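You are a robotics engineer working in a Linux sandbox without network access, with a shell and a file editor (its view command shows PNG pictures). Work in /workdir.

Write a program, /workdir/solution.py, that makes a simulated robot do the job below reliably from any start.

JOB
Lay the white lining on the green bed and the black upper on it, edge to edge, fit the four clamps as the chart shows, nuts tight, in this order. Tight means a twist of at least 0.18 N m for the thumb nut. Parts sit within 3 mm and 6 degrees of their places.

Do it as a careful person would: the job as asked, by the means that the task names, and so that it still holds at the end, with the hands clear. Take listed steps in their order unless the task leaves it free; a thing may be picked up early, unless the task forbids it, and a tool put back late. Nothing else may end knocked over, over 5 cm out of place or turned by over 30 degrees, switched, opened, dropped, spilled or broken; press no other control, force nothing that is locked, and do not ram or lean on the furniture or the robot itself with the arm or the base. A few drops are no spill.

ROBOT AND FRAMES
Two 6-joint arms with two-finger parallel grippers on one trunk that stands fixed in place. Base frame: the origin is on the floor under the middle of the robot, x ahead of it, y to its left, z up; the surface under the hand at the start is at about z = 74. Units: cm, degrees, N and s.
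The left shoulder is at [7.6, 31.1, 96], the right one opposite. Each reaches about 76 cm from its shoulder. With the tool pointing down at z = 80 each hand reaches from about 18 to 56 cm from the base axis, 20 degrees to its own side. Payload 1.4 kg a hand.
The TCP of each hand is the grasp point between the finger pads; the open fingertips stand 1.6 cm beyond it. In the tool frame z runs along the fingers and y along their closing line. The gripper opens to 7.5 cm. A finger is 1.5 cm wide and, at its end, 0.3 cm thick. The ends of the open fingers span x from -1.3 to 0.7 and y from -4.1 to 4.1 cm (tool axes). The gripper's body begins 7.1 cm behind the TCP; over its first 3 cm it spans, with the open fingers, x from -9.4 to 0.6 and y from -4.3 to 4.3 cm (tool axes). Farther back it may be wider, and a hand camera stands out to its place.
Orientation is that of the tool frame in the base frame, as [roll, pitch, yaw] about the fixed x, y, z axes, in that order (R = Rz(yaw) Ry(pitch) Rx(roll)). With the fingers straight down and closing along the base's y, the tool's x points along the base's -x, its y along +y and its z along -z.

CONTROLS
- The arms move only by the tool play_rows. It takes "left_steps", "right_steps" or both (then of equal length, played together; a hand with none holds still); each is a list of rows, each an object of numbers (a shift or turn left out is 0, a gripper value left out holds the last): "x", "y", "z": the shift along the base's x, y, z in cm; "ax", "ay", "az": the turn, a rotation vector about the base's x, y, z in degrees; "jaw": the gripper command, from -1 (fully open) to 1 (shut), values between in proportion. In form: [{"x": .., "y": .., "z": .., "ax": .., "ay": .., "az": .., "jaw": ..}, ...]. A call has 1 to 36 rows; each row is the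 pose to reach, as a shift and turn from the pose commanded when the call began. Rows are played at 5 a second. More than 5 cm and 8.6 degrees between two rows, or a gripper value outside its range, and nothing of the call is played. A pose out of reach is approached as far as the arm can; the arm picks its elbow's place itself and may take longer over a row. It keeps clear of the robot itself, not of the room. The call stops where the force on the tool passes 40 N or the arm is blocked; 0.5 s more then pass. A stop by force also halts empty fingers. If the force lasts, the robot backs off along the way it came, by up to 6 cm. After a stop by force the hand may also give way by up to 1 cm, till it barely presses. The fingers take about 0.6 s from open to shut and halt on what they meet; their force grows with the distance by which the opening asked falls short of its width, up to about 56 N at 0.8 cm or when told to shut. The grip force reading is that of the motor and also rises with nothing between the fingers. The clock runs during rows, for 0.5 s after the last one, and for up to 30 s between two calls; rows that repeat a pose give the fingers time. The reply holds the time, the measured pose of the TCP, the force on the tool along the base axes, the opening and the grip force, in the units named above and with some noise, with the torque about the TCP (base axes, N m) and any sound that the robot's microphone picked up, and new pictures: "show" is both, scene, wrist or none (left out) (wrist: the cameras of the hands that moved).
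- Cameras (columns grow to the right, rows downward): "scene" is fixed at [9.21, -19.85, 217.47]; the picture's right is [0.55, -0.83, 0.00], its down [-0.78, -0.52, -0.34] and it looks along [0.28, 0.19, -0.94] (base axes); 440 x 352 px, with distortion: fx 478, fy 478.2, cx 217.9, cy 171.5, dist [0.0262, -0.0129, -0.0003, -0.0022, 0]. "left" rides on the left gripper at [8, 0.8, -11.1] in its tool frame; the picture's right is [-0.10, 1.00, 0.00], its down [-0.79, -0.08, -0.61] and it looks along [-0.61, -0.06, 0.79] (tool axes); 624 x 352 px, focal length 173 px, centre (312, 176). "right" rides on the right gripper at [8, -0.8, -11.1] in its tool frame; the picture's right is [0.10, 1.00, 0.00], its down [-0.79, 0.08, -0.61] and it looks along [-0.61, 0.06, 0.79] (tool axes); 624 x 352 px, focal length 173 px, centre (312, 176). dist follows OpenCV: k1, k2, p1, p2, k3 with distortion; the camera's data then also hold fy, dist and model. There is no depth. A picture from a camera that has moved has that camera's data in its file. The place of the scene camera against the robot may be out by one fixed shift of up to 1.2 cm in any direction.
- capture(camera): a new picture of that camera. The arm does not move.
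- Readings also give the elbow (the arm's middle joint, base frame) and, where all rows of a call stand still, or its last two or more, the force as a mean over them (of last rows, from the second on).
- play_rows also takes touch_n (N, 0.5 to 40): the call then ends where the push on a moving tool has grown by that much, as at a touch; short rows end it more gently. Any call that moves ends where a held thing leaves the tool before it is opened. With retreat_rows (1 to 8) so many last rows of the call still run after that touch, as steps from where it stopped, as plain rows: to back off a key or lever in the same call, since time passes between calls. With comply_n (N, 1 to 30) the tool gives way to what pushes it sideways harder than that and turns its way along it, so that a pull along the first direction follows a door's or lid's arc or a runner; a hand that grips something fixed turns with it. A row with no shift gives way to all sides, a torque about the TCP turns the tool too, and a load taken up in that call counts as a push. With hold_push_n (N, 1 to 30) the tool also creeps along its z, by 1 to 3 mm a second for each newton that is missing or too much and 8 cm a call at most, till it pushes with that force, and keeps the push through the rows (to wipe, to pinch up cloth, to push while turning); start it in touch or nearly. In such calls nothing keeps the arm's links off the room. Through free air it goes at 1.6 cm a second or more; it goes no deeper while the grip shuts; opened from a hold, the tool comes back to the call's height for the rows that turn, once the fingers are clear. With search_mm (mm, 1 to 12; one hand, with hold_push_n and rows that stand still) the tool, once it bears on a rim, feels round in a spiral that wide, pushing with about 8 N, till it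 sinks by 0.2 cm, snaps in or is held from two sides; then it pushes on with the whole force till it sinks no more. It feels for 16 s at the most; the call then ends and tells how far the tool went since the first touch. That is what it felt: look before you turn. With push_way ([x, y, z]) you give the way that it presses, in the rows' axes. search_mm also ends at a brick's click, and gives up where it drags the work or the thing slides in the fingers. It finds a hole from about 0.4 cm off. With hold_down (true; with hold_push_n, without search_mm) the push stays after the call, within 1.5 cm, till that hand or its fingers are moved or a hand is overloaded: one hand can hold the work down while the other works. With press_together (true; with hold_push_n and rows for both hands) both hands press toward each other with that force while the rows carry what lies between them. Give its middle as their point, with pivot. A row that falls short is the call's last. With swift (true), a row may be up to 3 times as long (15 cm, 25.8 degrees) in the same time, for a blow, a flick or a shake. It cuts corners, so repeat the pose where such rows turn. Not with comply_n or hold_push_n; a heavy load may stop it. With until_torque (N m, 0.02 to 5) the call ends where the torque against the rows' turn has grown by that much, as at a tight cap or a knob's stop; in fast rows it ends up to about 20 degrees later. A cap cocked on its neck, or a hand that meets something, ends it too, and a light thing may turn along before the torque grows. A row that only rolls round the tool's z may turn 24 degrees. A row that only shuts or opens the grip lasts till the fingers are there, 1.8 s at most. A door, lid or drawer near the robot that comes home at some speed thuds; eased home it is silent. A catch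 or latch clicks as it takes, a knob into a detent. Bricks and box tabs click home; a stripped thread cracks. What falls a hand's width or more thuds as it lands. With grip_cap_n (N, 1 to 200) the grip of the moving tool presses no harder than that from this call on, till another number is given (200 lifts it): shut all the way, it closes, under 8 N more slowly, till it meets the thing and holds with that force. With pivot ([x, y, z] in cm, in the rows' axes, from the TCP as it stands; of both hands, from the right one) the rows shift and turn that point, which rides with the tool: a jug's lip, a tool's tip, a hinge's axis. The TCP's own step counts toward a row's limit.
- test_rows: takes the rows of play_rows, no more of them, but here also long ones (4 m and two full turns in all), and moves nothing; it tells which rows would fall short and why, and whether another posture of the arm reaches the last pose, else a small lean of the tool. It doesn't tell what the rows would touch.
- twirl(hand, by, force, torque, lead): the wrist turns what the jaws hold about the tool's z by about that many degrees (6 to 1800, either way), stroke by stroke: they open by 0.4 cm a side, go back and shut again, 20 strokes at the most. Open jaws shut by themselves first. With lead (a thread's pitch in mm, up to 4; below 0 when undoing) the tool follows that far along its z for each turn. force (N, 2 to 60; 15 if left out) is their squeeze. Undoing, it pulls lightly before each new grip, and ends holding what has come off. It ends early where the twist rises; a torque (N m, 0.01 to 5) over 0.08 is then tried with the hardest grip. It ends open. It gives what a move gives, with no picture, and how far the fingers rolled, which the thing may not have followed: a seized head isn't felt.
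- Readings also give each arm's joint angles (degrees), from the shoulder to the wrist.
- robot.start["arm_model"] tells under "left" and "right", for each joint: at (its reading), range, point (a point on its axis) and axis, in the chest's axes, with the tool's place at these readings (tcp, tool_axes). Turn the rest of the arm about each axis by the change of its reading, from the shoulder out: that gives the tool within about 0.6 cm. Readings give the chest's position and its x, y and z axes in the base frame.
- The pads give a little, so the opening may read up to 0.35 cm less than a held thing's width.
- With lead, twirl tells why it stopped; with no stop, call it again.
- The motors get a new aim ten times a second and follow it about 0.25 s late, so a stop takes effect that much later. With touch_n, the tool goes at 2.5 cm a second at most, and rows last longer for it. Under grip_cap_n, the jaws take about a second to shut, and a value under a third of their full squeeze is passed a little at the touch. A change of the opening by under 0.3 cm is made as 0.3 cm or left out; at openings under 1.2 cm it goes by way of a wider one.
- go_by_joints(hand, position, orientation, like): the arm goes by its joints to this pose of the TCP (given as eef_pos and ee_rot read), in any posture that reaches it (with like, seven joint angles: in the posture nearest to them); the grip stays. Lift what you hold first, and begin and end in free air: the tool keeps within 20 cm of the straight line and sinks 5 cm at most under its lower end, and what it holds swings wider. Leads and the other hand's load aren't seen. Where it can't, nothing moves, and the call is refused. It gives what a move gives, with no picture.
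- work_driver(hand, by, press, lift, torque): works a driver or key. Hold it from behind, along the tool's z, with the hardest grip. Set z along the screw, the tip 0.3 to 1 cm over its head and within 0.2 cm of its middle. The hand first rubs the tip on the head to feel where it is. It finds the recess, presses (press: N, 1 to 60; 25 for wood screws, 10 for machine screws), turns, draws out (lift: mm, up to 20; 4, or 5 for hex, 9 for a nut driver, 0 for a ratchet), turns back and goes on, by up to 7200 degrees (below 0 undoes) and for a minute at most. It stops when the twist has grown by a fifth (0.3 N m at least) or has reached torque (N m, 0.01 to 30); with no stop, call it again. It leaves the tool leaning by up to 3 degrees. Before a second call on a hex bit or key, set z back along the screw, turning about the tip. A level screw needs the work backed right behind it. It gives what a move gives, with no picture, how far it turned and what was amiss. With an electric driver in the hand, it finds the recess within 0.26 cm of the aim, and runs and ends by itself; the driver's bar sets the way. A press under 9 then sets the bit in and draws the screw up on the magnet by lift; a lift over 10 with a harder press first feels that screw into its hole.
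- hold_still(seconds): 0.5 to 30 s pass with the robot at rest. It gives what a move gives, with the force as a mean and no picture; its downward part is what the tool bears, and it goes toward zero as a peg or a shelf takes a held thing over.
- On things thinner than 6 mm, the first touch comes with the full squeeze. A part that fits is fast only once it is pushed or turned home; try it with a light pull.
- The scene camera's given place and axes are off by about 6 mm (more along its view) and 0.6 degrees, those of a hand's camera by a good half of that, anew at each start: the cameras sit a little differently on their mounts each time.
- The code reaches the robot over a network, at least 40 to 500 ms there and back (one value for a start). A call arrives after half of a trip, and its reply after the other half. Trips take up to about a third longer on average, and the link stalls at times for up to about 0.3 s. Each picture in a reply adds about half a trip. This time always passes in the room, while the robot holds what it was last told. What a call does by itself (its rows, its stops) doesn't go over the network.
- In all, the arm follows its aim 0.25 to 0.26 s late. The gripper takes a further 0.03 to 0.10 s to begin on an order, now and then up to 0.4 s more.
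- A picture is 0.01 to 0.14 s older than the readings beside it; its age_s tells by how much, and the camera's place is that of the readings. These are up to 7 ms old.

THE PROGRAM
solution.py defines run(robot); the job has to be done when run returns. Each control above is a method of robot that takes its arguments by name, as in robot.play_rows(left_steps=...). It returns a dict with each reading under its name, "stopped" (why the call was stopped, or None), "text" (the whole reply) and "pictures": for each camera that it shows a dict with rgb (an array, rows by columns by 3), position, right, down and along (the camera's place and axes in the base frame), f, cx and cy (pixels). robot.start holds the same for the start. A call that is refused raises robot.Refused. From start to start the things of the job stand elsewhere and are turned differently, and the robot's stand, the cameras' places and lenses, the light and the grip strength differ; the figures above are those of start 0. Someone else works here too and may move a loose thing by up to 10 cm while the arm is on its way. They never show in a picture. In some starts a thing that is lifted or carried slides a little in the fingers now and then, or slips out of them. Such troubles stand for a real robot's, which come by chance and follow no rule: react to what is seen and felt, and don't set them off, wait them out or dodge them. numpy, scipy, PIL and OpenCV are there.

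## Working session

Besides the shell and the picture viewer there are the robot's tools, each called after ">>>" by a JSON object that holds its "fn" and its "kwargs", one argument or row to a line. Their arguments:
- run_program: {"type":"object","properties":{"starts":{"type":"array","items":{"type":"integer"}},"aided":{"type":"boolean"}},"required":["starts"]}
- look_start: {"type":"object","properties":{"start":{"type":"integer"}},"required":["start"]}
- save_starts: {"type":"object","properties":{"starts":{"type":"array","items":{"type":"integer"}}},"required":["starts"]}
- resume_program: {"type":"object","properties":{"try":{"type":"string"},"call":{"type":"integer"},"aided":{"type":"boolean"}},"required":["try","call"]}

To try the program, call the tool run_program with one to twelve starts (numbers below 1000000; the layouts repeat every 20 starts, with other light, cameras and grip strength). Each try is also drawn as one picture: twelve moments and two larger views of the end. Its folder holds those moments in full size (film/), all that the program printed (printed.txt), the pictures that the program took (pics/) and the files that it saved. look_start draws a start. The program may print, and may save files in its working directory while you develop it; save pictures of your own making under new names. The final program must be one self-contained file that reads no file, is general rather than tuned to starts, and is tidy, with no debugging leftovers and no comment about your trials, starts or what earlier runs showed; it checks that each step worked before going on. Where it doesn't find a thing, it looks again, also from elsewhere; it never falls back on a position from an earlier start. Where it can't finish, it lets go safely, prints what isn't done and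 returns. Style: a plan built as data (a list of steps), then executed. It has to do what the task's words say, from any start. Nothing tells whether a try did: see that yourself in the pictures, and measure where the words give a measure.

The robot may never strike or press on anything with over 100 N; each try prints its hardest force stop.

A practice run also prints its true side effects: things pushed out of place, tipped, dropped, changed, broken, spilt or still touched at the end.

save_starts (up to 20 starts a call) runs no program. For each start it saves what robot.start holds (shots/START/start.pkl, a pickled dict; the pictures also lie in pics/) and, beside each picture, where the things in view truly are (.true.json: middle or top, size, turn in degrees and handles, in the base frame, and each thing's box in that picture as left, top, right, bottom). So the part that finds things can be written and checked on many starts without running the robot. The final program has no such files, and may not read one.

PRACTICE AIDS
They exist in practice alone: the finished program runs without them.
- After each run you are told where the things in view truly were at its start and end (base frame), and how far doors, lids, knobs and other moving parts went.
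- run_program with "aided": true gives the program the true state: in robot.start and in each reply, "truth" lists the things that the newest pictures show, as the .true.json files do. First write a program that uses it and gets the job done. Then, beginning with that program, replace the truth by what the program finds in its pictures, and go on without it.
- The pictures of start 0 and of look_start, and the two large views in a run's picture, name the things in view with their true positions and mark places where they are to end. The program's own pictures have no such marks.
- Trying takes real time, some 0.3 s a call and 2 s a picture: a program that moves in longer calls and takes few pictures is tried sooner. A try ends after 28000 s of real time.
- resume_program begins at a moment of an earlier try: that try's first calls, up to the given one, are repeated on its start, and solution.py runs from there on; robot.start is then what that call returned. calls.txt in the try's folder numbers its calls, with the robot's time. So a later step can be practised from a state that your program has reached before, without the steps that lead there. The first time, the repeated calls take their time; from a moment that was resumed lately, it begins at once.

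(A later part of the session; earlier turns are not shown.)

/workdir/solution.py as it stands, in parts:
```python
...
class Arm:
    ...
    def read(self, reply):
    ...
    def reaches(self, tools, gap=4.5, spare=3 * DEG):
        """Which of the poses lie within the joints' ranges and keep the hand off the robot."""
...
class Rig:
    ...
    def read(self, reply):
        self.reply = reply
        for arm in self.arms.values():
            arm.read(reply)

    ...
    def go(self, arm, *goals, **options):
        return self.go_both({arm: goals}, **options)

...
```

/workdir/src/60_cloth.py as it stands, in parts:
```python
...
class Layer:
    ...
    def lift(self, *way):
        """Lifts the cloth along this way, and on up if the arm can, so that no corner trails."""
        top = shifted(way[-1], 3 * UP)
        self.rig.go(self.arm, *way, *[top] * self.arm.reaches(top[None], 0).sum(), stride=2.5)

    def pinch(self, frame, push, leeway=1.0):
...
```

```bash
cd /workdir && for d in runs/082*; do echo $d; cat $d/out.txt | cut -c1-220 | tail -20; done; grep -n "Cloth(" -A12 src/*.py | head -70
```

```text
runs/082_start106
150 t403 w976 look r [ -6.54 -18.38  95.96] yaw 0.5 tilt [-0.07 -0.01] F [ 2.8 -0.2  3. ] M [-0.05 -0.06 -0.05] gap 7.5 0.2 | cam moved [ 0.   -0.   -0.02] [-0.   0.1 -0. ] used
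151 t406 w980 look l [ -1.1   19.87 100.07] yaw -29.1 tilt [ 8.64 -4.72] F [-5.9  1.4 -4.3] M [ 0.01 -0.09  0.06] gap 7.48 0.1 | cam moved [-0.04 -0.    0.  ] [-0.   0.1 -0.1] used
151 t406 w981 look r [ -0.71 -18.05  99.86] yaw 30.8 tilt [8.17 4.83] F [-9.5 -2.5 -5.6] M [-0.04 -0.11 -0.06] gap 7.5 0.0 | cam moved [-0.04  0.01  0.02] [-0.1  0.1  0. ] used
152 t408 w985 look l [-9.32 24.8  99.97] yaw -49.2 tilt [  9.4  -11.14] F [0.3 0.6 0.6] M [-0.05  0.06  0.09] gap 7.48 0.0 | cam moved [-0.01  0.03  0.01] [-0.  -0.   0.1] used
152 t408 w986 look r [ -8.48 -23.08 100.26] yaw 51.1 tilt [ 9.57 11.78] F [3.3 1.3 2.2] M [-0.09  0.09 -0.04] gap 7.5 0.0 | cam moved [0.02 0.03 0.02] [ 0.  -0.1  0. ] used
153 t414 w992 look l [ 0.66 30.91 99.99] yaw 30.4 tilt [12.52  7.55] F [-4.5 -0.8 -2.8] M [ 0.    0.09 -0.09] gap 7.48 0.0 | cam moved [-0.02 -0.04  0.  ] [-0.1  0.  -0.1] used
153 t414 w993 look r [  1.73 -28.82  99.89] yaw -28.9 tilt [13.09 -7.24] F [-5.9  0.5 -2.6] M [0.   0.02 0.01] gap 7.5 0.0 | cam moved [-0.02  0.01 -0.01] [0.  0.1 0. ] used
Traceback (most recent call last):
  File "solution.py", line 2541, in run
    try: experiment(G['bench'],st)
         ~~~~~~~~~~^^^^^^^^^^^^^^^
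  File "solution.py", line 2651, in experiment
    frame = s.approach()
  File "solution.py", line 1602, in approach
    frame = self.find()
  File "solution.py", line 1575, in find
    raise Trouble("the %s isn't in sight" % self.cloth.name)
<run_path>.Trouble: the lining isn't in sight

END 153 t414 w993
runs/082_start133
    aim = self.draw_down(goal)
  File "solution.py", line 2625, in dd
    G['aim']=_dd(s,goal);G['fit']=(None,None);return G['aim']
             ~~~^^^^^^^^
  File "solution.py", line 1689, in draw_down
    self.rig.trim(self.arm, self.drawn[1] @ FINGERTIPS, FINGERTIPS, within=0.12, tries=1,
    ~~~~~~~~~~~~~^^^^^^^^^^^^^^^^^^^^^^^^^^^^^^^^^^^^^^^^^^^^^^^^^^^^^^^^^^^^^^^^^^^^^^^^
                  hold=2)
                  ^^^^^^^
  File "solution.py", line 1122, in trim
    self.play({arm: between(arm.aim, aim, 0.6)}, **options)
    ~~~~~~~~~^^^^^^^^^^^^^^^^^^^^^^^^^^^^^^^^^^^^^^^^^^^^^^
  File "solution.py", line 1056, in play
    reply = self.robot.play_rows(show=show if last else "none", **options)
  File "solution.py", line 2473, in g
    if time.time()-s.t0>globals().get('WALL',4200): raise RuntimeError('wall')
                                                    ^^^^^^^^^^^^^^^^^^^^^^^^^^
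RuntimeError: wall

END 223 t647 w1500
runs/082_start134
148 t397 w901 look l [-1.71 20.84 96.04] yaw -3.7 tilt [-0.02  0.11] F [-2.9  1.5 -2.2] M [-0.03 -0.07 -0.06] gap 7.5 0.0 | cam moved [ 0.02  0.03 -0.01] [ 0.1 -0.   0.1] used
150 t403 w910 look l [-5.45 32.73 81.61] yaw -102.4 tilt [-0.61  0.16] F [ 4.5 -0.9  0. ] M [ 0.    0.05 -0.01] gap 3.9 0.1 | cam moved [-0.   -0.04  0.  ] [ 0.1  0.1 -0.2] used
151 t408 w917 look l [-1.68 20.84 95.89] yaw -3.7 tilt [-0.24  0.03] F [-4.5  2.1 -2.7] M [ 0.   -0.07 -0.06] gap 7.5 0.1 | cam moved [ 0.02  0.02 -0.  ] [-0.  -0.   0.1] used
153 t415 w926 look l [-5.46 32.29 81.51] yaw -102.7 tilt [-0.3  -0.01] F [ 3.8 -0.4 -0.4] M [-0.02  0.06  0.06] gap 4.02 0.1 | cam moved [-0.   -0.01 -0.  ] [ 0.1  0.1 -0.1] used
154 t419 w934 look l [-1.73 21.04 95.95] yaw -3.7 tilt [-0.04 -0.07] F [-4.2  2.1 -2. ] M [ 0.01 -0.11 -0.09] gap 7.5 0.0 | cam moved [0.   0.   0.01] [-0. -0.  0.] used
156 t426 w943 look l [-5.35 32.29 81.64] yaw -102.9 tilt [-0.31 -0.01] F [ 3.3 -2.  -0.6] M [-0.05  0.06  0.05] gap 3.9 0.0 | cam moved [ 0.   -0.01  0.  ] [ 0.  0. -0.] used
157 t431 w950 look l [-1.73 20.87 96.01] yaw -3.5 tilt [-0.2   0.04] F [-8.4  3.8 -4.1] M [-0.14 -0.09  0.03] gap 7.5 0.0 | cam moved [ 0.01 -0.01  0.02] [-0.1 -0.1  0. ] used
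159 t438 w959 look l [-5.33 32.56 81.57] yaw -102.6 tilt [-0.24 -0.15] F [ 3.9 -0.9  0. ] M [0.01 0.11 0.03] gap 3.9 0.1 | cam moved [ 0.   -0.05 -0.02] [ 0.   0.1 -0.2] used
160 t442 w966 look l [-1.63 20.81 96.06] yaw -3.6 tilt [ 0.08 -0.28] F [-2.9  3.1 -1.7] M [ 0.   -0.06 -0.01] gap 7.5 0.1 | cam moved [-0.    0.02 -0.01] [ 0. -0.  0.] used
Traceback (most recent call last):
  File "solution.py", line 2541, in run
    try: experiment(G['bench'],st)
         ~~~~~~~~~~^^^^^^^^^^^^^^^
  File "solution.py", line 2651, in experiment
    frame = s.approach()
  File "solution.py", line 1612, in approach
    raise Trouble("the %s doesn't keep its place" % self.cloth.name)
<run_path>.Trouble: the lining doesn't keep its place

END 160 t442 w967
runs/082_start137
146 t409 w957 look r [ -7.28 -19.7   96.12] yaw -0.5 tilt [ 0.24 -0.18] F [ 2.8 -0.4  1.1] M [-0.04 -0.09 -0.03] gap 7.5 0.1 | cam moved [ 0.04 -0.01 -0.03] [-0.1 -0.  -0.1] used
147 t412 w962 look l [-1.4  18.37 99.96] yaw -30.0 tilt [ 8.15 -4.85] F [-5.1  0.9 -2.6] M [ 0.03 -0.09  0.11] gap 7.5 0.1 | cam moved [-0.03 -0.    0.01] [ 0.  0. -0.] used
147 t412 w962 look r [ -1.38 -19.75 100.04] yaw 29.7 tilt [8.62 4.82] F [-6.6 -2.4 -3.3] M [-0.02 -0.12 -0.04] gap 7.5 0.0 | cam moved [-0.08  0.06  0.03] [ 0.1 -0.   0.1] used
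148 t414 w966 look l [ -9.24  23.41 100.04] yaw -50.1 tilt [  9.53 -11.41] F [ 3.3 -1.2  2.1] M [0.06 0.03 0.06] gap 7.5 0.1 | cam moved [-0.01  0.02  0.01] [ 0.  -0.   0.1] used
148 t414 w967 look r [ -9.85 -24.78 100.08] yaw 49.8 tilt [ 8.61 11.02] F [4.5 2.4 2.9] M [-0.1   0.06 -0.1 ] gap 7.5 0.2 | cam moved [-0.02  0.04 -0.01] [ 0.1 -0.   0.1] used
149 t420 w975 look l [ 0.74 29.4  99.96] yaw 29.4 tilt [12.8   7.49] F [-4.5 -0.2 -2.8] M [-0.07  0.02 -0.06] gap 7.5 0.0 | cam moved [-0.02 -0.02 -0.01] [-0.   0.1 -0.1] used
149 t420 w975 look r [  0.4  -30.41  99.91] yaw -29.9 tilt [12.75 -7.42] F [-4.9  0.  -2.3] M [0.04 0.05 0.05] gap 7.5 0.1 | cam moved [-0.01  0.01 -0.  ] [ 0.  0. -0.] used
Traceback (most recent call last):
  File "solution.py", line 2541, in run
    try: experiment(G['bench'],st)
         ~~~~~~~~~~^^^^^^^^^^^^^^^
  File "solution.py", line 2651, in experiment
    frame = s.approach()
  File "solution.py", line 1602, in approach
    frame = self.find()
  File "solution.py", line 1575, in find
    raise Trouble("the %s isn't in sight" % self.cloth.name)
<run_path>.Trouble: the lining isn't in sight

END 149 t420 w975
runs/082_start219
202 t513 w1184 push l [-8.25 30.33 75.72] yaw -98.5 tilt [0.51 0.94] F [-2.56 -0.14 12.16] M [-0.13 -0.02 -0.02] gap 1.21 15.7 {'hold': 1, 'hold_push_n': 6, 'gap': 0, 'grip_cap_n': 20} aim below 0.63
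K l-pinchl x-4.9 p6 g5.05 FAIL
207 t527 w1217 look l [-2.79 14.29 96.02] yaw 1.5 tilt [0.14 0.13] F [-1.7  2.4 -1.6] M [ 0.02 -0.08 -0.05] gap 7.5 0.2 | cam moved [-0.02  0.01  0.01] [-0.  0.  0.] used
209 t535 w1226 look l [-6.46 30.43 81.58] yaw -95.7 tilt [-0.62  0.17] F [ 2.2 -1.1 -0.4] M [0.02 0.03 0.05] gap 3.91 0.1 | cam moved [0.   0.01 0.01] [ 0. -0.  0.] used
211 t539 w1234 push l [-8.49 30.53 75.7 ] yaw -100.9 tilt [-0.01 -0.09] F [-1.08 -0.55 11.2 ] M [-0.21 -0.01 -0.03] gap 3.91 0.0 {'hold': 7, 'hold_push_n': 7} aim below 0.71
212 t542 w1245 push l [-8.21 30.83 75.73] yaw -101.1 tilt [0.6 0.9] F [ 0.06 -1.65 10.55] M [-0.13 -0.03  0.  ] gap 0.27 20.9 {'hold': 1, 'hold_push_n': 7, 'gap': 0, 'grip_cap_n': 20} aim below 0.71
213 t544 w1251 look l [-7.44 30.25 79.71] yaw -101.3 tilt [ 5.33 -0.97] F [ 5.9  0.9 -2.2] M [ 0.06 -0.08  0.01] gap 0.27 20.6 | cam moved [-0.    0.01  0.  ] [0. 0. 0.] used
K H1
K l-pinchl x-5.1 p7 g0.26 
217 t554 w1282 look l [-4.73 30.01 81.56] yaw -95.6 tilt [24.18 -2.42] F [ 1.1 -0.6 -0.1] M [-0.02 -0.1  -0.04] gap 0.26 20.1 | cam moved [-0.  0. -0.] [-0.  0. -0.] used
K T(1.51 -0.43 -1.3) t-1 s2.0
221 t563 w1315 look l [-6.11 30.92 81.83] yaw -88.9 tilt [24.58  0.82] F [ 2.7 -0.6  0.6] M [ 0.03 -0.1   0.09] gap 0.26 20.4 | cam moved [0. 0. 0.] [0. 0. 0.] UNUSED
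K T(0.06 0.49 -3.0) t-4 s2.0
K BACK
225 t572 w1329 look l [-2.85 14.55 95.8 ] yaw 1.7 tilt [-0.01  0.27] F [-2.9  1.9 -2.9] M [-0.07 -0.08 -0.05] gap 7.46 0.0 | cam moved [-0.01  0.01 -0.  ] [0. 0. 0.] used
227 t579 w1339 look l [-6.57 30.6  81.47] yaw -91.8 tilt [-0.43  0.51] F [ 4.1 -0.5 -0.7] M [-0.01  0.07  0.08] gap 4.17 0.1 | cam moved [0. 0. 0.] [0. 0. 0.] UNUSED
229 t583 w1347 push l [-8.38 30.92 75.71] yaw -98.0 tilt [0.31 0.34] F [-0.65 -2.75 13.14] M [-0.2   0.16  0.02] gap 3.88 0.7 {'hold': 7, 'hold_push_n': 8} aim below 0.78
230 t586 w1358 push l [-8.12 31.19 75.69] yaw -98.0 tilt [0.75 1.29] F [-0.84 -1.22 14.6 ] M [-0.24  0.13  0.06] gap 1.17 16.5 {'hold': 1, 'hold_push_n': 8, 'gap': 0, 'grip_cap_n': 20} aim below 0.78
K l-pinchl x-5.1 p8 g4.96 FAIL
END 234 t592 w1373
src/10_geometry.py:206:class Cloth(typing.NamedTuple):
src/10_geometry.py-207-    """A layer of the shoe, and how it is handled by a hand whose camera looks along +y."""
src/10_geometry.py-208-    name: str
src/10_geometry.py-209-    thickness: float
src/10_geometry.py-210-    on_table: str  # the colour channel that shows it there
src/10_geometry.py-211-    on_bed: str
src/10_geometry.py-212-    places: tuple  # x of the pinches from which it can be laid
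src/10_geometry.py-213-    pushes: tuple  # N, tried in turn to pinch it up
src/10_geometry.py-214-    fold: float  # a thinner fold than this is pinched askew
src/10_geometry.py-215-    skew: float  # how far the closing fingers turn it
src/10_geometry.py-216-    allowed_twist: float  # hanging more askew than this, it wouldn't come down flat
src/10_geometry.py-217-    allowed_miss: float  # the lining can be slid into place later, the upper only with it
src/10_geometry.py-218-    release: tuple  # x from the fold and height at which the fingers let go
--
src/10_geometry.py:225:LINING = Cloth("lining", 0.2, "warm", "pale", PINCH_PLACES[:2], pushes=(7, 8, 6), fold=0.23,
src/10_geometry.py-226-               skew=6 * DEG, allowed_twist=10 * DEG, allowed_miss=0.6, release=(2.4, 6.3),
src/10_geometry.py-227-               spring=(0, 0, 0), strokes=((-4.5, 6.2, 1.3), (-6.5, 6.5, 1.0), (-8.3, 5.5, 1.0)))
src/10_geometry.py:228:UPPER = Cloth("upper", 0.3, "dark", "black", PINCH_PLACES[:1], pushes=(11, 13, 10), fold=0.335,
src/10_geometry.py-229-              skew=0, allowed_twist=7 * DEG, allowed_miss=0.1, release=(0.7, 3.5),
src/10_geometry.py-230-              spring=(0.23, -0.13, 0.6 * DEG), strokes=((-7.5, 6.5, 1.0),))
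src/10_geometry.py-231-CLAMP = Kind("clamp", [prism(mirrored([(-3.2, 1.1), (1.2, 1.1)]), 0, 1.6),
src/10_geometry.py-232-                       prism(mirrored([(-3.2, 1.1), (1.2, 1.1), (3.0, 0.68)]), 0.83, 1.6)],
src/10_geometry.py-233-             (0, -PIN_BEHIND_STUD), "red", rolls=(90, -90, 180))
src/10_geometry.py-234-NUT = Kind("nut", [np.vstack([prism(circle(1.26), 0.12, 1.28), prism(circle(1.14), 0, 1.4)])],
src/10_geometry.py-235-           (0,), "brass", rolls=(90, 180))
src/10_geometry.py-236-NUT_ON_RIM, NUT_UPSIDE_DOWN = NUT.fallen
src/10_geometry.py-237-# The chart stands behind the pallet and leans back; its frame is at the middle of its foot.
src/10_geometry.py-238-CHART_HALF_WIDTH, CHART_DEPTH, CHART_LEAN = 21.0, 19.3, 30 * DEG
src/10_geometry.py-239-CHART_FACE = np.array([np.sin(CHART_LEAN), 0, np.cos(CHART_LEAN)])
src/10_geometry.py-240-CHART = np.array([point + [0, y, 0] for y in (-CHART_HALF_WIDTH, CHART_HALF_WIDTH)
```

```bash
cd /workdir && for d in runs/082* runs/080* runs/081*; do echo $d; grep '^K ' $d/out.txt | cut -c3- | tr '\n' ' ' | sed 's/H\(-\?[0-9n]\)/\nH\1/g' | cut -c1-200; echo; done; ls runs/079* -d; for d in runs/079*; do echo $d $(wc -l < $d/calls.txt) $(tail -1 $d/calls.txt | cut -c1-60); done
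```

```text
runs/082_start106

H-3 l-pinchl x-6.3 p7 g0.26  T(0.33 -0.24 -6.0) t-6 s1.6 T(0.09 -0.22 -0.0) t-5 s1.6 BACK 
H-2 l-pinchl x-6.3 p8 g0.26  T(0.54 -0.58 -4.2) t-4 s1.6 T(0.14 0.18 -1.1) t-5 s1.6 BACK 
H-3 l-pinchl x-6.5 p6 g0.26  T(0.50 -0.40 -4.1) t-4 s1.2 T(0.13 -0.02 -0.8) t-5 s1.2 BACK 
H-4 l-pinchl x-6.1 p7 g0.26  T(0.62 -0.20 -5.7) t-6 s1.6 T(0.19 0.03 -1.7) t-7 s1.2 BACK 
H-4 l-pinchl x-6.3 p8 g0.29  T(0.37 -0.35 -4.3) t-4 s2.4 Tnone T(0.92 0.32 -8.2) t-12 s-0.0 BACK 
H-6 l-pinchl x-6.3 p6 g0.26  T(0.56 -0.18 -7.9) t-8 s2.0 T(0.15 -0.04 -0.3) t-7 s1.6 BACK 
H-4 l-pinchl x-6.5 p7 g0.29  Tnone Tnone Tnone Tnone BACK 

runs/082_start133

H-4 l-pinchl x-6.3 p7 g0.28  T(0.18 -0.17 -5.1) t-5 s1.2 T(-0.03 -0.14 0.7) t-4 s1.6 BACK 
H-3 l-pinchl x-6.3 p8 g0.25  T(0.10 -0.23 -5.3) t-5 s1.2 T(0.66 0.03 0.1) t-5 s1.2 BACK 
H-2 l-pinchl x-6.5 p6 g0.25  T(0.24 -0.59 -4.6) t-5 s1.2 T(0.29 -0.24 -0.1) t-4 s1.2 BACK 
H0 l-pinchl x-6.1 p7 g0.25  T(0.63 -0.54 -3.5) t-4 s1.2 T(-0.11 0.39 0.2) t-3 s1.2 BACK 
H-3 l-pinchl x-6.3 p8 g0.25  T(0.45 -0.24 -4.9) t-5 s1.2 T(-0.00 -0.10 0.1) t-4 s1.2 BACK 
H-2 l-pinchl x-6.3 p6 g0.25  T(0.54 -0.42 -5.0) t-5 s1.2 T(0.02 -0.16 1.9) t-3 s2.0 BACK 
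H-1 l-pinchl x-6.5 p7 g0.31  T(0.15 -0.89 -6.0) t-6 s2.0 T(0.06 -0.22 -0.9) t-6 s2.0 BACK 
H-3 l-pinchl x-6.1 p8 g0.25  T(0.45 -0.71 -6.7) t-7 s0.4 T(0.41 -0.07 -0.3) t-6 s0.8 BACK 
H-3 l-pinchl x-6.3 p6 g0.25  T(0.68 -0.34 -4.6) t-5 s0.8 T(0.05 -0.38 -0.5) t-5 s0.8 BACK 
H-6 l-pinchl x-6.3 p7 g0.28  T(0.36 -0.59 -7.1) t-7 s0.8 T(0.27 -0.16 -0.2) t-7 s1.2 BACK 
H-1 l-pinchl x-6.5 p8 g0.25  T(0.48 -0.51 -5.4) t-5 s1.2 T(-0.18 0.01 -0.1) t-5 s1.2 BACK 
H-5 l-pinchl x-6.1 p6 g0.28  T(0.34 -0.77 -5.6) t-6 s2.0 

runs/082_start134

H-3 l-pinchl x-6.3 p7 g0.27  T(0.31 -0.36 -6.0) t-6 s1.6 T(0.14 0.28 -0.0) t-5 s1.6 BACK 
H-5 l-pinchl x-6.3 p8 g0.26  T(0.46 -0.37 -7.4) t-7 s1.2 T(-0.09 0.48 -1.0) t-8 s1.2 BACK 
H-4 l-pinchl x-6.5 p6 g0.26  T(0.22 0.03 -5.7) t-6 s1.2 T(0.11 -0.18 -0.7) t-6 s1.2 BACK 
H-3 l-pinchl x-6.1 p7 g0.26  T(0.71 -0.11 -6.0) t-6 s1.2 T(0.03 -0.41 1.1) t-4 s1.6 BACK 
H-5 l-pinchl x-6.3 p8 g0.26  T(0.40 -0.42 -9.4) t-9 s1.6 T(-0.02 0.04 -0.5) t-9 s1.2 BACK 
H-2 l-pinchl x-6.3 p6 g0.26  T(0.43 -0.59 -5.0) t-5 s1.6 T(0.18 -0.04 -1.2) t-6 s1.6 BACK 
H-2 l-pinchl x-6.5 p7 g0.32  T(0.63 -1.02 5.7) t6 s2.0 Tnone Tnone Tnone BACK 

runs/082_start137

H-4 l-pinchl x-6.3 p7 g0.27  T(0.31 -0.30 -4.6) t-5 s1.2 T(-0.08 0.20 -0.9) t-5 s1.2 BACK 
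H-3 l-pinchl x-6.3 p8 g0.26  T(0.30 -0.55 -4.7) t-5 s1.2 T(0.13 0.29 0.2) t-4 s1.6 BACK 
H-3 l-pinchl x-6.5 p6 g0.26  Tnone T(0.56 -0.39 -6.0) t-6 s0.8 BACK 
H-2 l-pinchl x-6.1 p7 g0.26  T(0.13 -0.93 -4.0) t-4 s1.6 T(0.37 0.26 -4.6) t-8 s1.2 BACK 
H-2 l-pinchl x-6.3 p8 g0.25  T(0.31 -0.35 -2.3) t-2 s1.6 T(0.26 0.07 -1.5) t-4 s1.2 BACK 
H-1 l-pinchl x-6.3 p6 g0.25  T(0.38 -0.13 -1.0) t-1 s1.6 T(0.11 -0.16 -0.5) t-1 s1.6 BACK 
H-1 l-pinchl x-6.5 p7 g0.30  Tnone Tnone Tnone Tnone BACK 

runs/082_start219

H-4 l-pinchl x-5.1 p7 g0.27  T(-0.02 -0.18 -3.9) t-4 s0.8 T(0.05 0.01 -0.8) t-4 s0.8 BACK l-pinchl x-6.3 p8 g5.03 FAIL l-pinchl x-6.5 p6 g5.02 FAIL 
H-0 l-pinchl x-6.1 p7 g0.27  T(0.47 -0.45 3.9) t4 s1.6 T(0.93 0.49 -9.1) t-6 s1.2 BACK 
H-7 l-pinchl x-5.1 p8 g0.27  T(1.03 -0.29 -13.2) t-13 s2.4! T(0.39 -0.11 -0.4) t-12 s2.4 BACK 
H-5 l-pinchl x-6.3 p6 g0.26  T(0.37 -0.60 -8.4) t-8 s2.0 T(0.12 0.20 -0.9) t-9 s1.6 BACK 
H-3 l-pinchl x-5.3 p7 g0.27  T(0.94 -0.18 -4.0) t-4 s2.4 T(0.32 -0.07 0.9) t-3 s2.8 BACK 
H-1 l-pinchl x-6.1 p8 g0.26  T(0.31 -0.06 -3.2) t-3 s2.4 T(0.15 -0.15 0.3) t-3 s2.4 BACK 
H-4 l-pinchl x-6.3 p6 g0.26  T(0.60 -0.94 -4.4) t-4 s1.6 T(-0.10 0.34 -0.2) t-4 s1.6 BACK 
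H-5 l-pinchl x-6.3 p7 g0.26  T(0.70 -0.48 -4.6) t-5 s1.6 T(-0.11 0.11 0.4) t-4 s1.6 BACK 
H-1 l-pinchl x-5.3 p8 g0.27  T(1.69 -0.58 -1.1) t-1 s1.6 T(-0.01 -0.43 -2.1) t-3 s2.0 BACK l-pinchl x-4.9 p6 g5.05 FAIL 
H1 l-pinchl x-5.1 p7 g0.26  T(1.51 -0.43 -1.3) t-1 s2.0 T(0.06 0.49 -3.0) t-4 s2.0 BACK l-pinchl x-5.1 p8 g4.96 FAIL 

runs/080_start106
 \n #23 x-6.3 p7 y0.1 g0.27 
H-3(-2.2,-0.7,w21.3) T(-0.13 -0.03 -4.5) t-5 s1.2 BACK  \n #41 x-6.3 p8 y0.2 g0.26 
H-2(-1.9,-0.6,w21.5) T(0.26 -0.21 -4.3) t-4 s1.2 BACK  \n #59 x-6.5 p6 y0.2 g0.26 
H-1(-1.9,-0.3,w21.4) T(0.29 -0.21 -2.1) t-2 s1.2 BACK  \n #76 x-6.1 p7 y0.1 g0.26 
H-0(-1.7,0.0,w21.4) T(0.16 -0.12 1.6) t2 s2.0 BACK  \n #93 x-6.3 p8 y0.3 g0.26 
H1(-2.0,0.1,w21.6) T(0.47 -0.05 -1.9) t-2 s1.2 BACK  \n #110 x-6.3 p6 y0.3 g0.29 
H-5(-1.7,-1.3,w21.3) T(0.22 -0.43 -11.8) t-12 s1.2! BACK  \n #128 x-6.5 p7 y0.2 g0.27 
H1(-2.7,0.1,w22.9) T(0.25 -0.44 -6.8) t-7 s1.2 BACK  \n #146 x-6.1 p8 y0.1 g0.27 
H-3(-1.6,-0.6,w21.8) T(1.77 0.09 -14.6) t-15 s-0.8! BACK  \n #163 x-6.3 p6 y0.1 g0.32 
H1(-2.4,0.2,w22.5) Tnone BACK 

runs/080_start113
 \n #23 x-6.3 p7 y0.0 g0.28 
H-4(-2.0,-0.7,w21.3) T(0.24 -0.13 -5.0) t-5 s1.2 BACK  \n #41 x-6.3 p8 y0.3 g0.25 
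H-2(-2.0,-0.3,w21.1) T(0.42 -0.40 -4.5) t-4 s1.2 BACK  \n #57 x-6.5 p6 y-0.2 g0.25 
H-4(-2.1,-0.8,w21.3) T(0.36 -0.76 -4.5) t-4 s1.2 BACK  \n #74 x-6.1 p7 y0.1 g0.25 
H-1(-1.7,-0.2,w21.6) T(0.54 -0.30 -3.1) t-3 s1.2 BACK  \n #91 x-6.3 p8 y0.1 g0.25 
H-1(-1.8,-0.2,w21.6) T(0.42 -0.18 -4.6) t-5 s1.2 BACK  \n #109 x-6.3 p6 y0.3 g0.28 
H-5(-1.6,-1.2,w21.5) T(0.39 -0.39 -7.3) t-7 s1.2 BACK  \n #126 x-6.5 p7 y0.0 g0.31 
H3(-2.5,0.7,w22.4) T(0.34 -0.43 1.3) t1 s1.6 BACK  \n #143 x-6.1 p8 y0.1 g0.25 
H-3(-1.5,-0.9,w21.6) T(0.67 -0.67 -7.2) t-7 s1.2 BACK  \n #161 x-6.3 p6 y0.1 g0.25 
H-6(-1.9,-1.3,w21.5) T(0.43 -0.31 -8.5) t-9 s0.8 BACK  \n #179 x-6.3 p7 y0.2 g0.25 
H-5(-1.7,-1.2,w21.7) T(0.75 -0.47 -8.5) t-8 s0.8 BACK  \n #196 x-6.5 p8 y0.1 g0.28 
H-5(-1.8,-1.0,w21.2) T(0.23 -0.44 -6.4) t-6 s0.8 

runs/080_start133
 \n #23 x-6.3 p7 y-0.0 g0.28 
H-3(-2.1,-0.7,w21.7) T(0.26 -0.51 -5.1) t-5 s1.6 BACK  \n #39 x-6.3 p8 y0.2 g0.25 
H-3(-1.8,-0.7,w21.4) T(0.24 -0.65 -4.6) t-5 s1.6 BACK  \n #56 x-6.5 p6 y-0.1 g0.25 
H-4(-2.2,-0.7,w21.5) T(0.49 0.04 -5.0) t-5 s1.2 BACK  \n #73 x-6.1 p7 y-0.3 g0.25 
H-4(-2.1,-0.8,w22.0) T(0.36 -0.10 -5.7) t-6 s1.6 BACK  \n #91 x-6.3 p8 y-0.1 g0.28 
H-3(-2.7,-0.5,w23.0) T(-0.10 -0.34 -1.6) t-2 s2.4 BACK  \n #109 x-6.3 p6 y-0.0 g0.20 
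H-24(-2.6,-6.2,w22.2) THIN  \n #120 x-6.5 p7 y-0.2 g0.25 
H2(-1.5,0.0,w21.0) Tnone BACK  \n #136 x-6.1 p8 y-0.2 g1.32 
H6(-0.3,1.7,w22.5) THIN  \n #146 x-6.3 p6 y-0.0 g1.26 
H6(-0.4,1.7,w22.9) THIN  \n #156 x-6.3 p7 y0.1 g1.26 
H7(-0.7,1.7,w22.7) THIN  \n #167 x-6.5 p8 y0.3 g0.28 
H1(-2.1,0.5,w21.0) T(0.31 -0.25 -4.9) t-5 s1.2 BACK  \n #185 x-6.1 p6 y0.0 g0.25 
H-0(-1.9,-0.1,w21.9) T(0.55 -0.35 -4.2) t-4 s2.0 BACK 

runs/080_start134
 \n #23 x-6.3 p7 y0.2 g0.27 
H-2(-2.1,-0.4,w21.4) T(0.16 -0.13 -4.6) t-5 s1.6 BACK  \n #40 x-6.3 p8 y0.2 g0.26 
H-4(-1.8,-0.8,w21.5) T(0.29 -0.35 -6.4) t-6 s1.6 BACK  \n #57 x-6.5 p6 y0.0 g0.26 
H-5(-2.0,-0.9,w21.6) T(0.16 0.01 -5.6) t-6 s1.6 BACK  \n #75 x-6.1 p7 y0.3 g0.26 
H-1(-1.6,-0.3,w21.7) T(0.48 0.03 -3.8) t-4 s1.2 BACK  \n #91 x-6.3 p8 y0.1 g0.27 
H-4(-1.8,-0.7,w21.7) T(0.48 -0.06 -4.2) t-4 s1.6 BACK  \n #107 x-6.3 p6 y0.2 g0.26 
H-2(-1.9,-0.5,w22.2) T(0.52 -0.30 -3.1) t-3 s1.6 BACK  \n #124 x-6.5 p7 y0.1 g0.29 
H-2(-2.3,-0.4,w22.6) T(0.18 0.06 -2.3) t-2 s2.0 BACK  \n #141 x-6.1 p8 y0.3 g0.27 
H-4(-1.8,-1.1,w21.8) T(0.76 -0.26 -6.7) t-7 s1.2 BACK  \n #158 x-6.3 p6 y-0.0 g0.26 
H-4(-2.1,-1.0,w21.6) T(0.46 -0.30 -3.3) t-3 s1.6 BACK  \n #174 x-6.3 p7 y-0.1 g0.29 
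H-1(-3.0,-0.2,w23.3) T(0.73 -1.03 7.6) t8 s2.0 BACK  \n #191 x-6.5 p8 y-0.1 g0.29 
H-19(-2.6,-5.4,w20.9) T(0.73 -2.02 -9.4) t-9 s-0.8 BACK  \n #209 x-6.1 p6 y0.0 g0.27 
H-24(-3.6,-5.9,w21.8) T(0.48 -2.07 -12.5) t-12 s-0.0! 

runs/080_start137
 \n #23 x-6.3 p7 y-0.1 g0.27 
H-3(-2.1,-0.7,w21.4) T(-0.01 -0.23 -4.8) t-5 s1.2 BACK  \n #41 x-6.3 p8 y0.2 g0.26 
H-1(-1.9,-0.4,w21.5) T(0.50 -0.36 -2.7) t-3 s1.2 BACK  \n #59 x-6.5 p6 y-0.0 g0.25 
H-0(-1.8,-0.4,w21.3) T(0.37 -0.56 -3.0) t-3 s0.8 BACK  \n #77 x-6.1 p7 y0.1 g0.26 
H-0(-1.6,-0.3,w21.6) Tnone BACK  \n #95 x-6.3 p8 y0.0 g0.26 
H-5(-1.9,-1.3,w21.9) T(1.15 0.55 -9.1) t-9 s2.4 BACK  \n #112 x-6.3 p6 y0.1 g0.25 
H-3(-1.5,-0.7,w21.4) T(1.06 -0.40 -11.6) t-12 s-0.8! BACK  \n #129 x-6.5 p7 y-0.0 g0.26 
H-6(-1.8,-1.1,w22.0) Tnone BACK  \n #147 x-6.1 p8 y0.1 g0.26 
H0(-1.2,-0.2,w21.1) Tnone BACK  \n #165 x-6.3 p6 y0.0 g0.29 
H-3(-1.8,-0.6,w21.7) Tnone BACK  \n #182 x-6.3 p7 y0.1 g0.26 
H-7(-1.5,-1.1,w21.2) Tnone BACK  \n #198 x-6.5 p8 y0.3 g0.29 
H-0(-2.8,-0.1,w23.5) T(1.83 1.64 -11.4) t-11 s2.4! 

runs/080_start219
 \n #23 x-5.1 p7 y0.1 g0.27 
H-2(-2.1,-0.3,w21.2) T(-0.10 -0.32 -3.1) t-3 s0.8 BACK  \n #40 x-6.3 p8 y0.0 g0.26 
H-2(-1.8,-0.4,w21.2) T(0.37 -0.16 -2.6) t-3 s1.6 BACK  \n #58 x-5.3 p6 y0.2 g0.27 
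H2(-1.5,0.1,w22.0) T(1.11 -0.17 -0.5) t-0 s2.0 BACK  \n #76 x-4.9 p7 y0.3 g0.26 
H5(-1.5,0.7,w22.0) T(1.23 -0.31 1.0) t1 s1.6 BACK  \n #94 x-5.1 p8 y-0.2 g0.26 
H-3(-1.3,-0.8,w21.9) T(1.48 -0.85 -6.6) t-7 s1.6 BACK  \n #112 x-6.3 p6 y0.3 g0.27 
H5(-1.0,1.2,w22.0) T(0.49 0.39 5.3) t5 s-0.8 BACK 

runs/081_start219

runs/079_start209
runs/079_start210
runs/079_start211
runs/079_start212
runs/079_start213
runs/079_start214
runs/079_start215
runs/079_start216
runs/079_start217
runs/079_start218
runs/079_start219
runs/079_start209 458 458 1198.6 s play_rows
runs/079_start210 475 475 1047.5 s play_rows
runs/079_start211 497 497 1234.2 s play_rows
runs/079_start212 458 458 1039.1 s play_rows
runs/079_start213 413 413 960.8 s play_rows
runs/079_start214 581 581 1449.1 s play_rows
runs/079_start215 416 416 978.7 s play_rows
runs/079_start216 397 397 1007.8 s play_rows
runs/079_start217 468 468 1058.3 s play_rows
runs/079_start218 446 446 1072.3 s play_rows
runs/079_start219 58 58 159.4 s play_rowsgrep: runs/081_start219/out.txt: No such file or directory
```

```bash
cd /workdir && python3 - <<'E'
p='src/60_cloth.py';s=open(p).read()
a='''        self.rig.go(self.arm, *way, *[top] * self.arm.reaches(top[None], 0).sum(), stride=2.5)
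'''
b='''        if self.arm.reaches(top[None], 0).all():
            way += (top,)
        self.rig.go(self.arm, *way, stride=2.5)
'''
assert a in s
open(p,'w').write(s.replace(a,b))
E
python3 build.py && python3 -c "import solution" && awk 'length>100' solution.py; wc -l solution.py; cp solution.py cand_v3.py; cp -r src src_ctx14
```

```text
2461 solution.py
```

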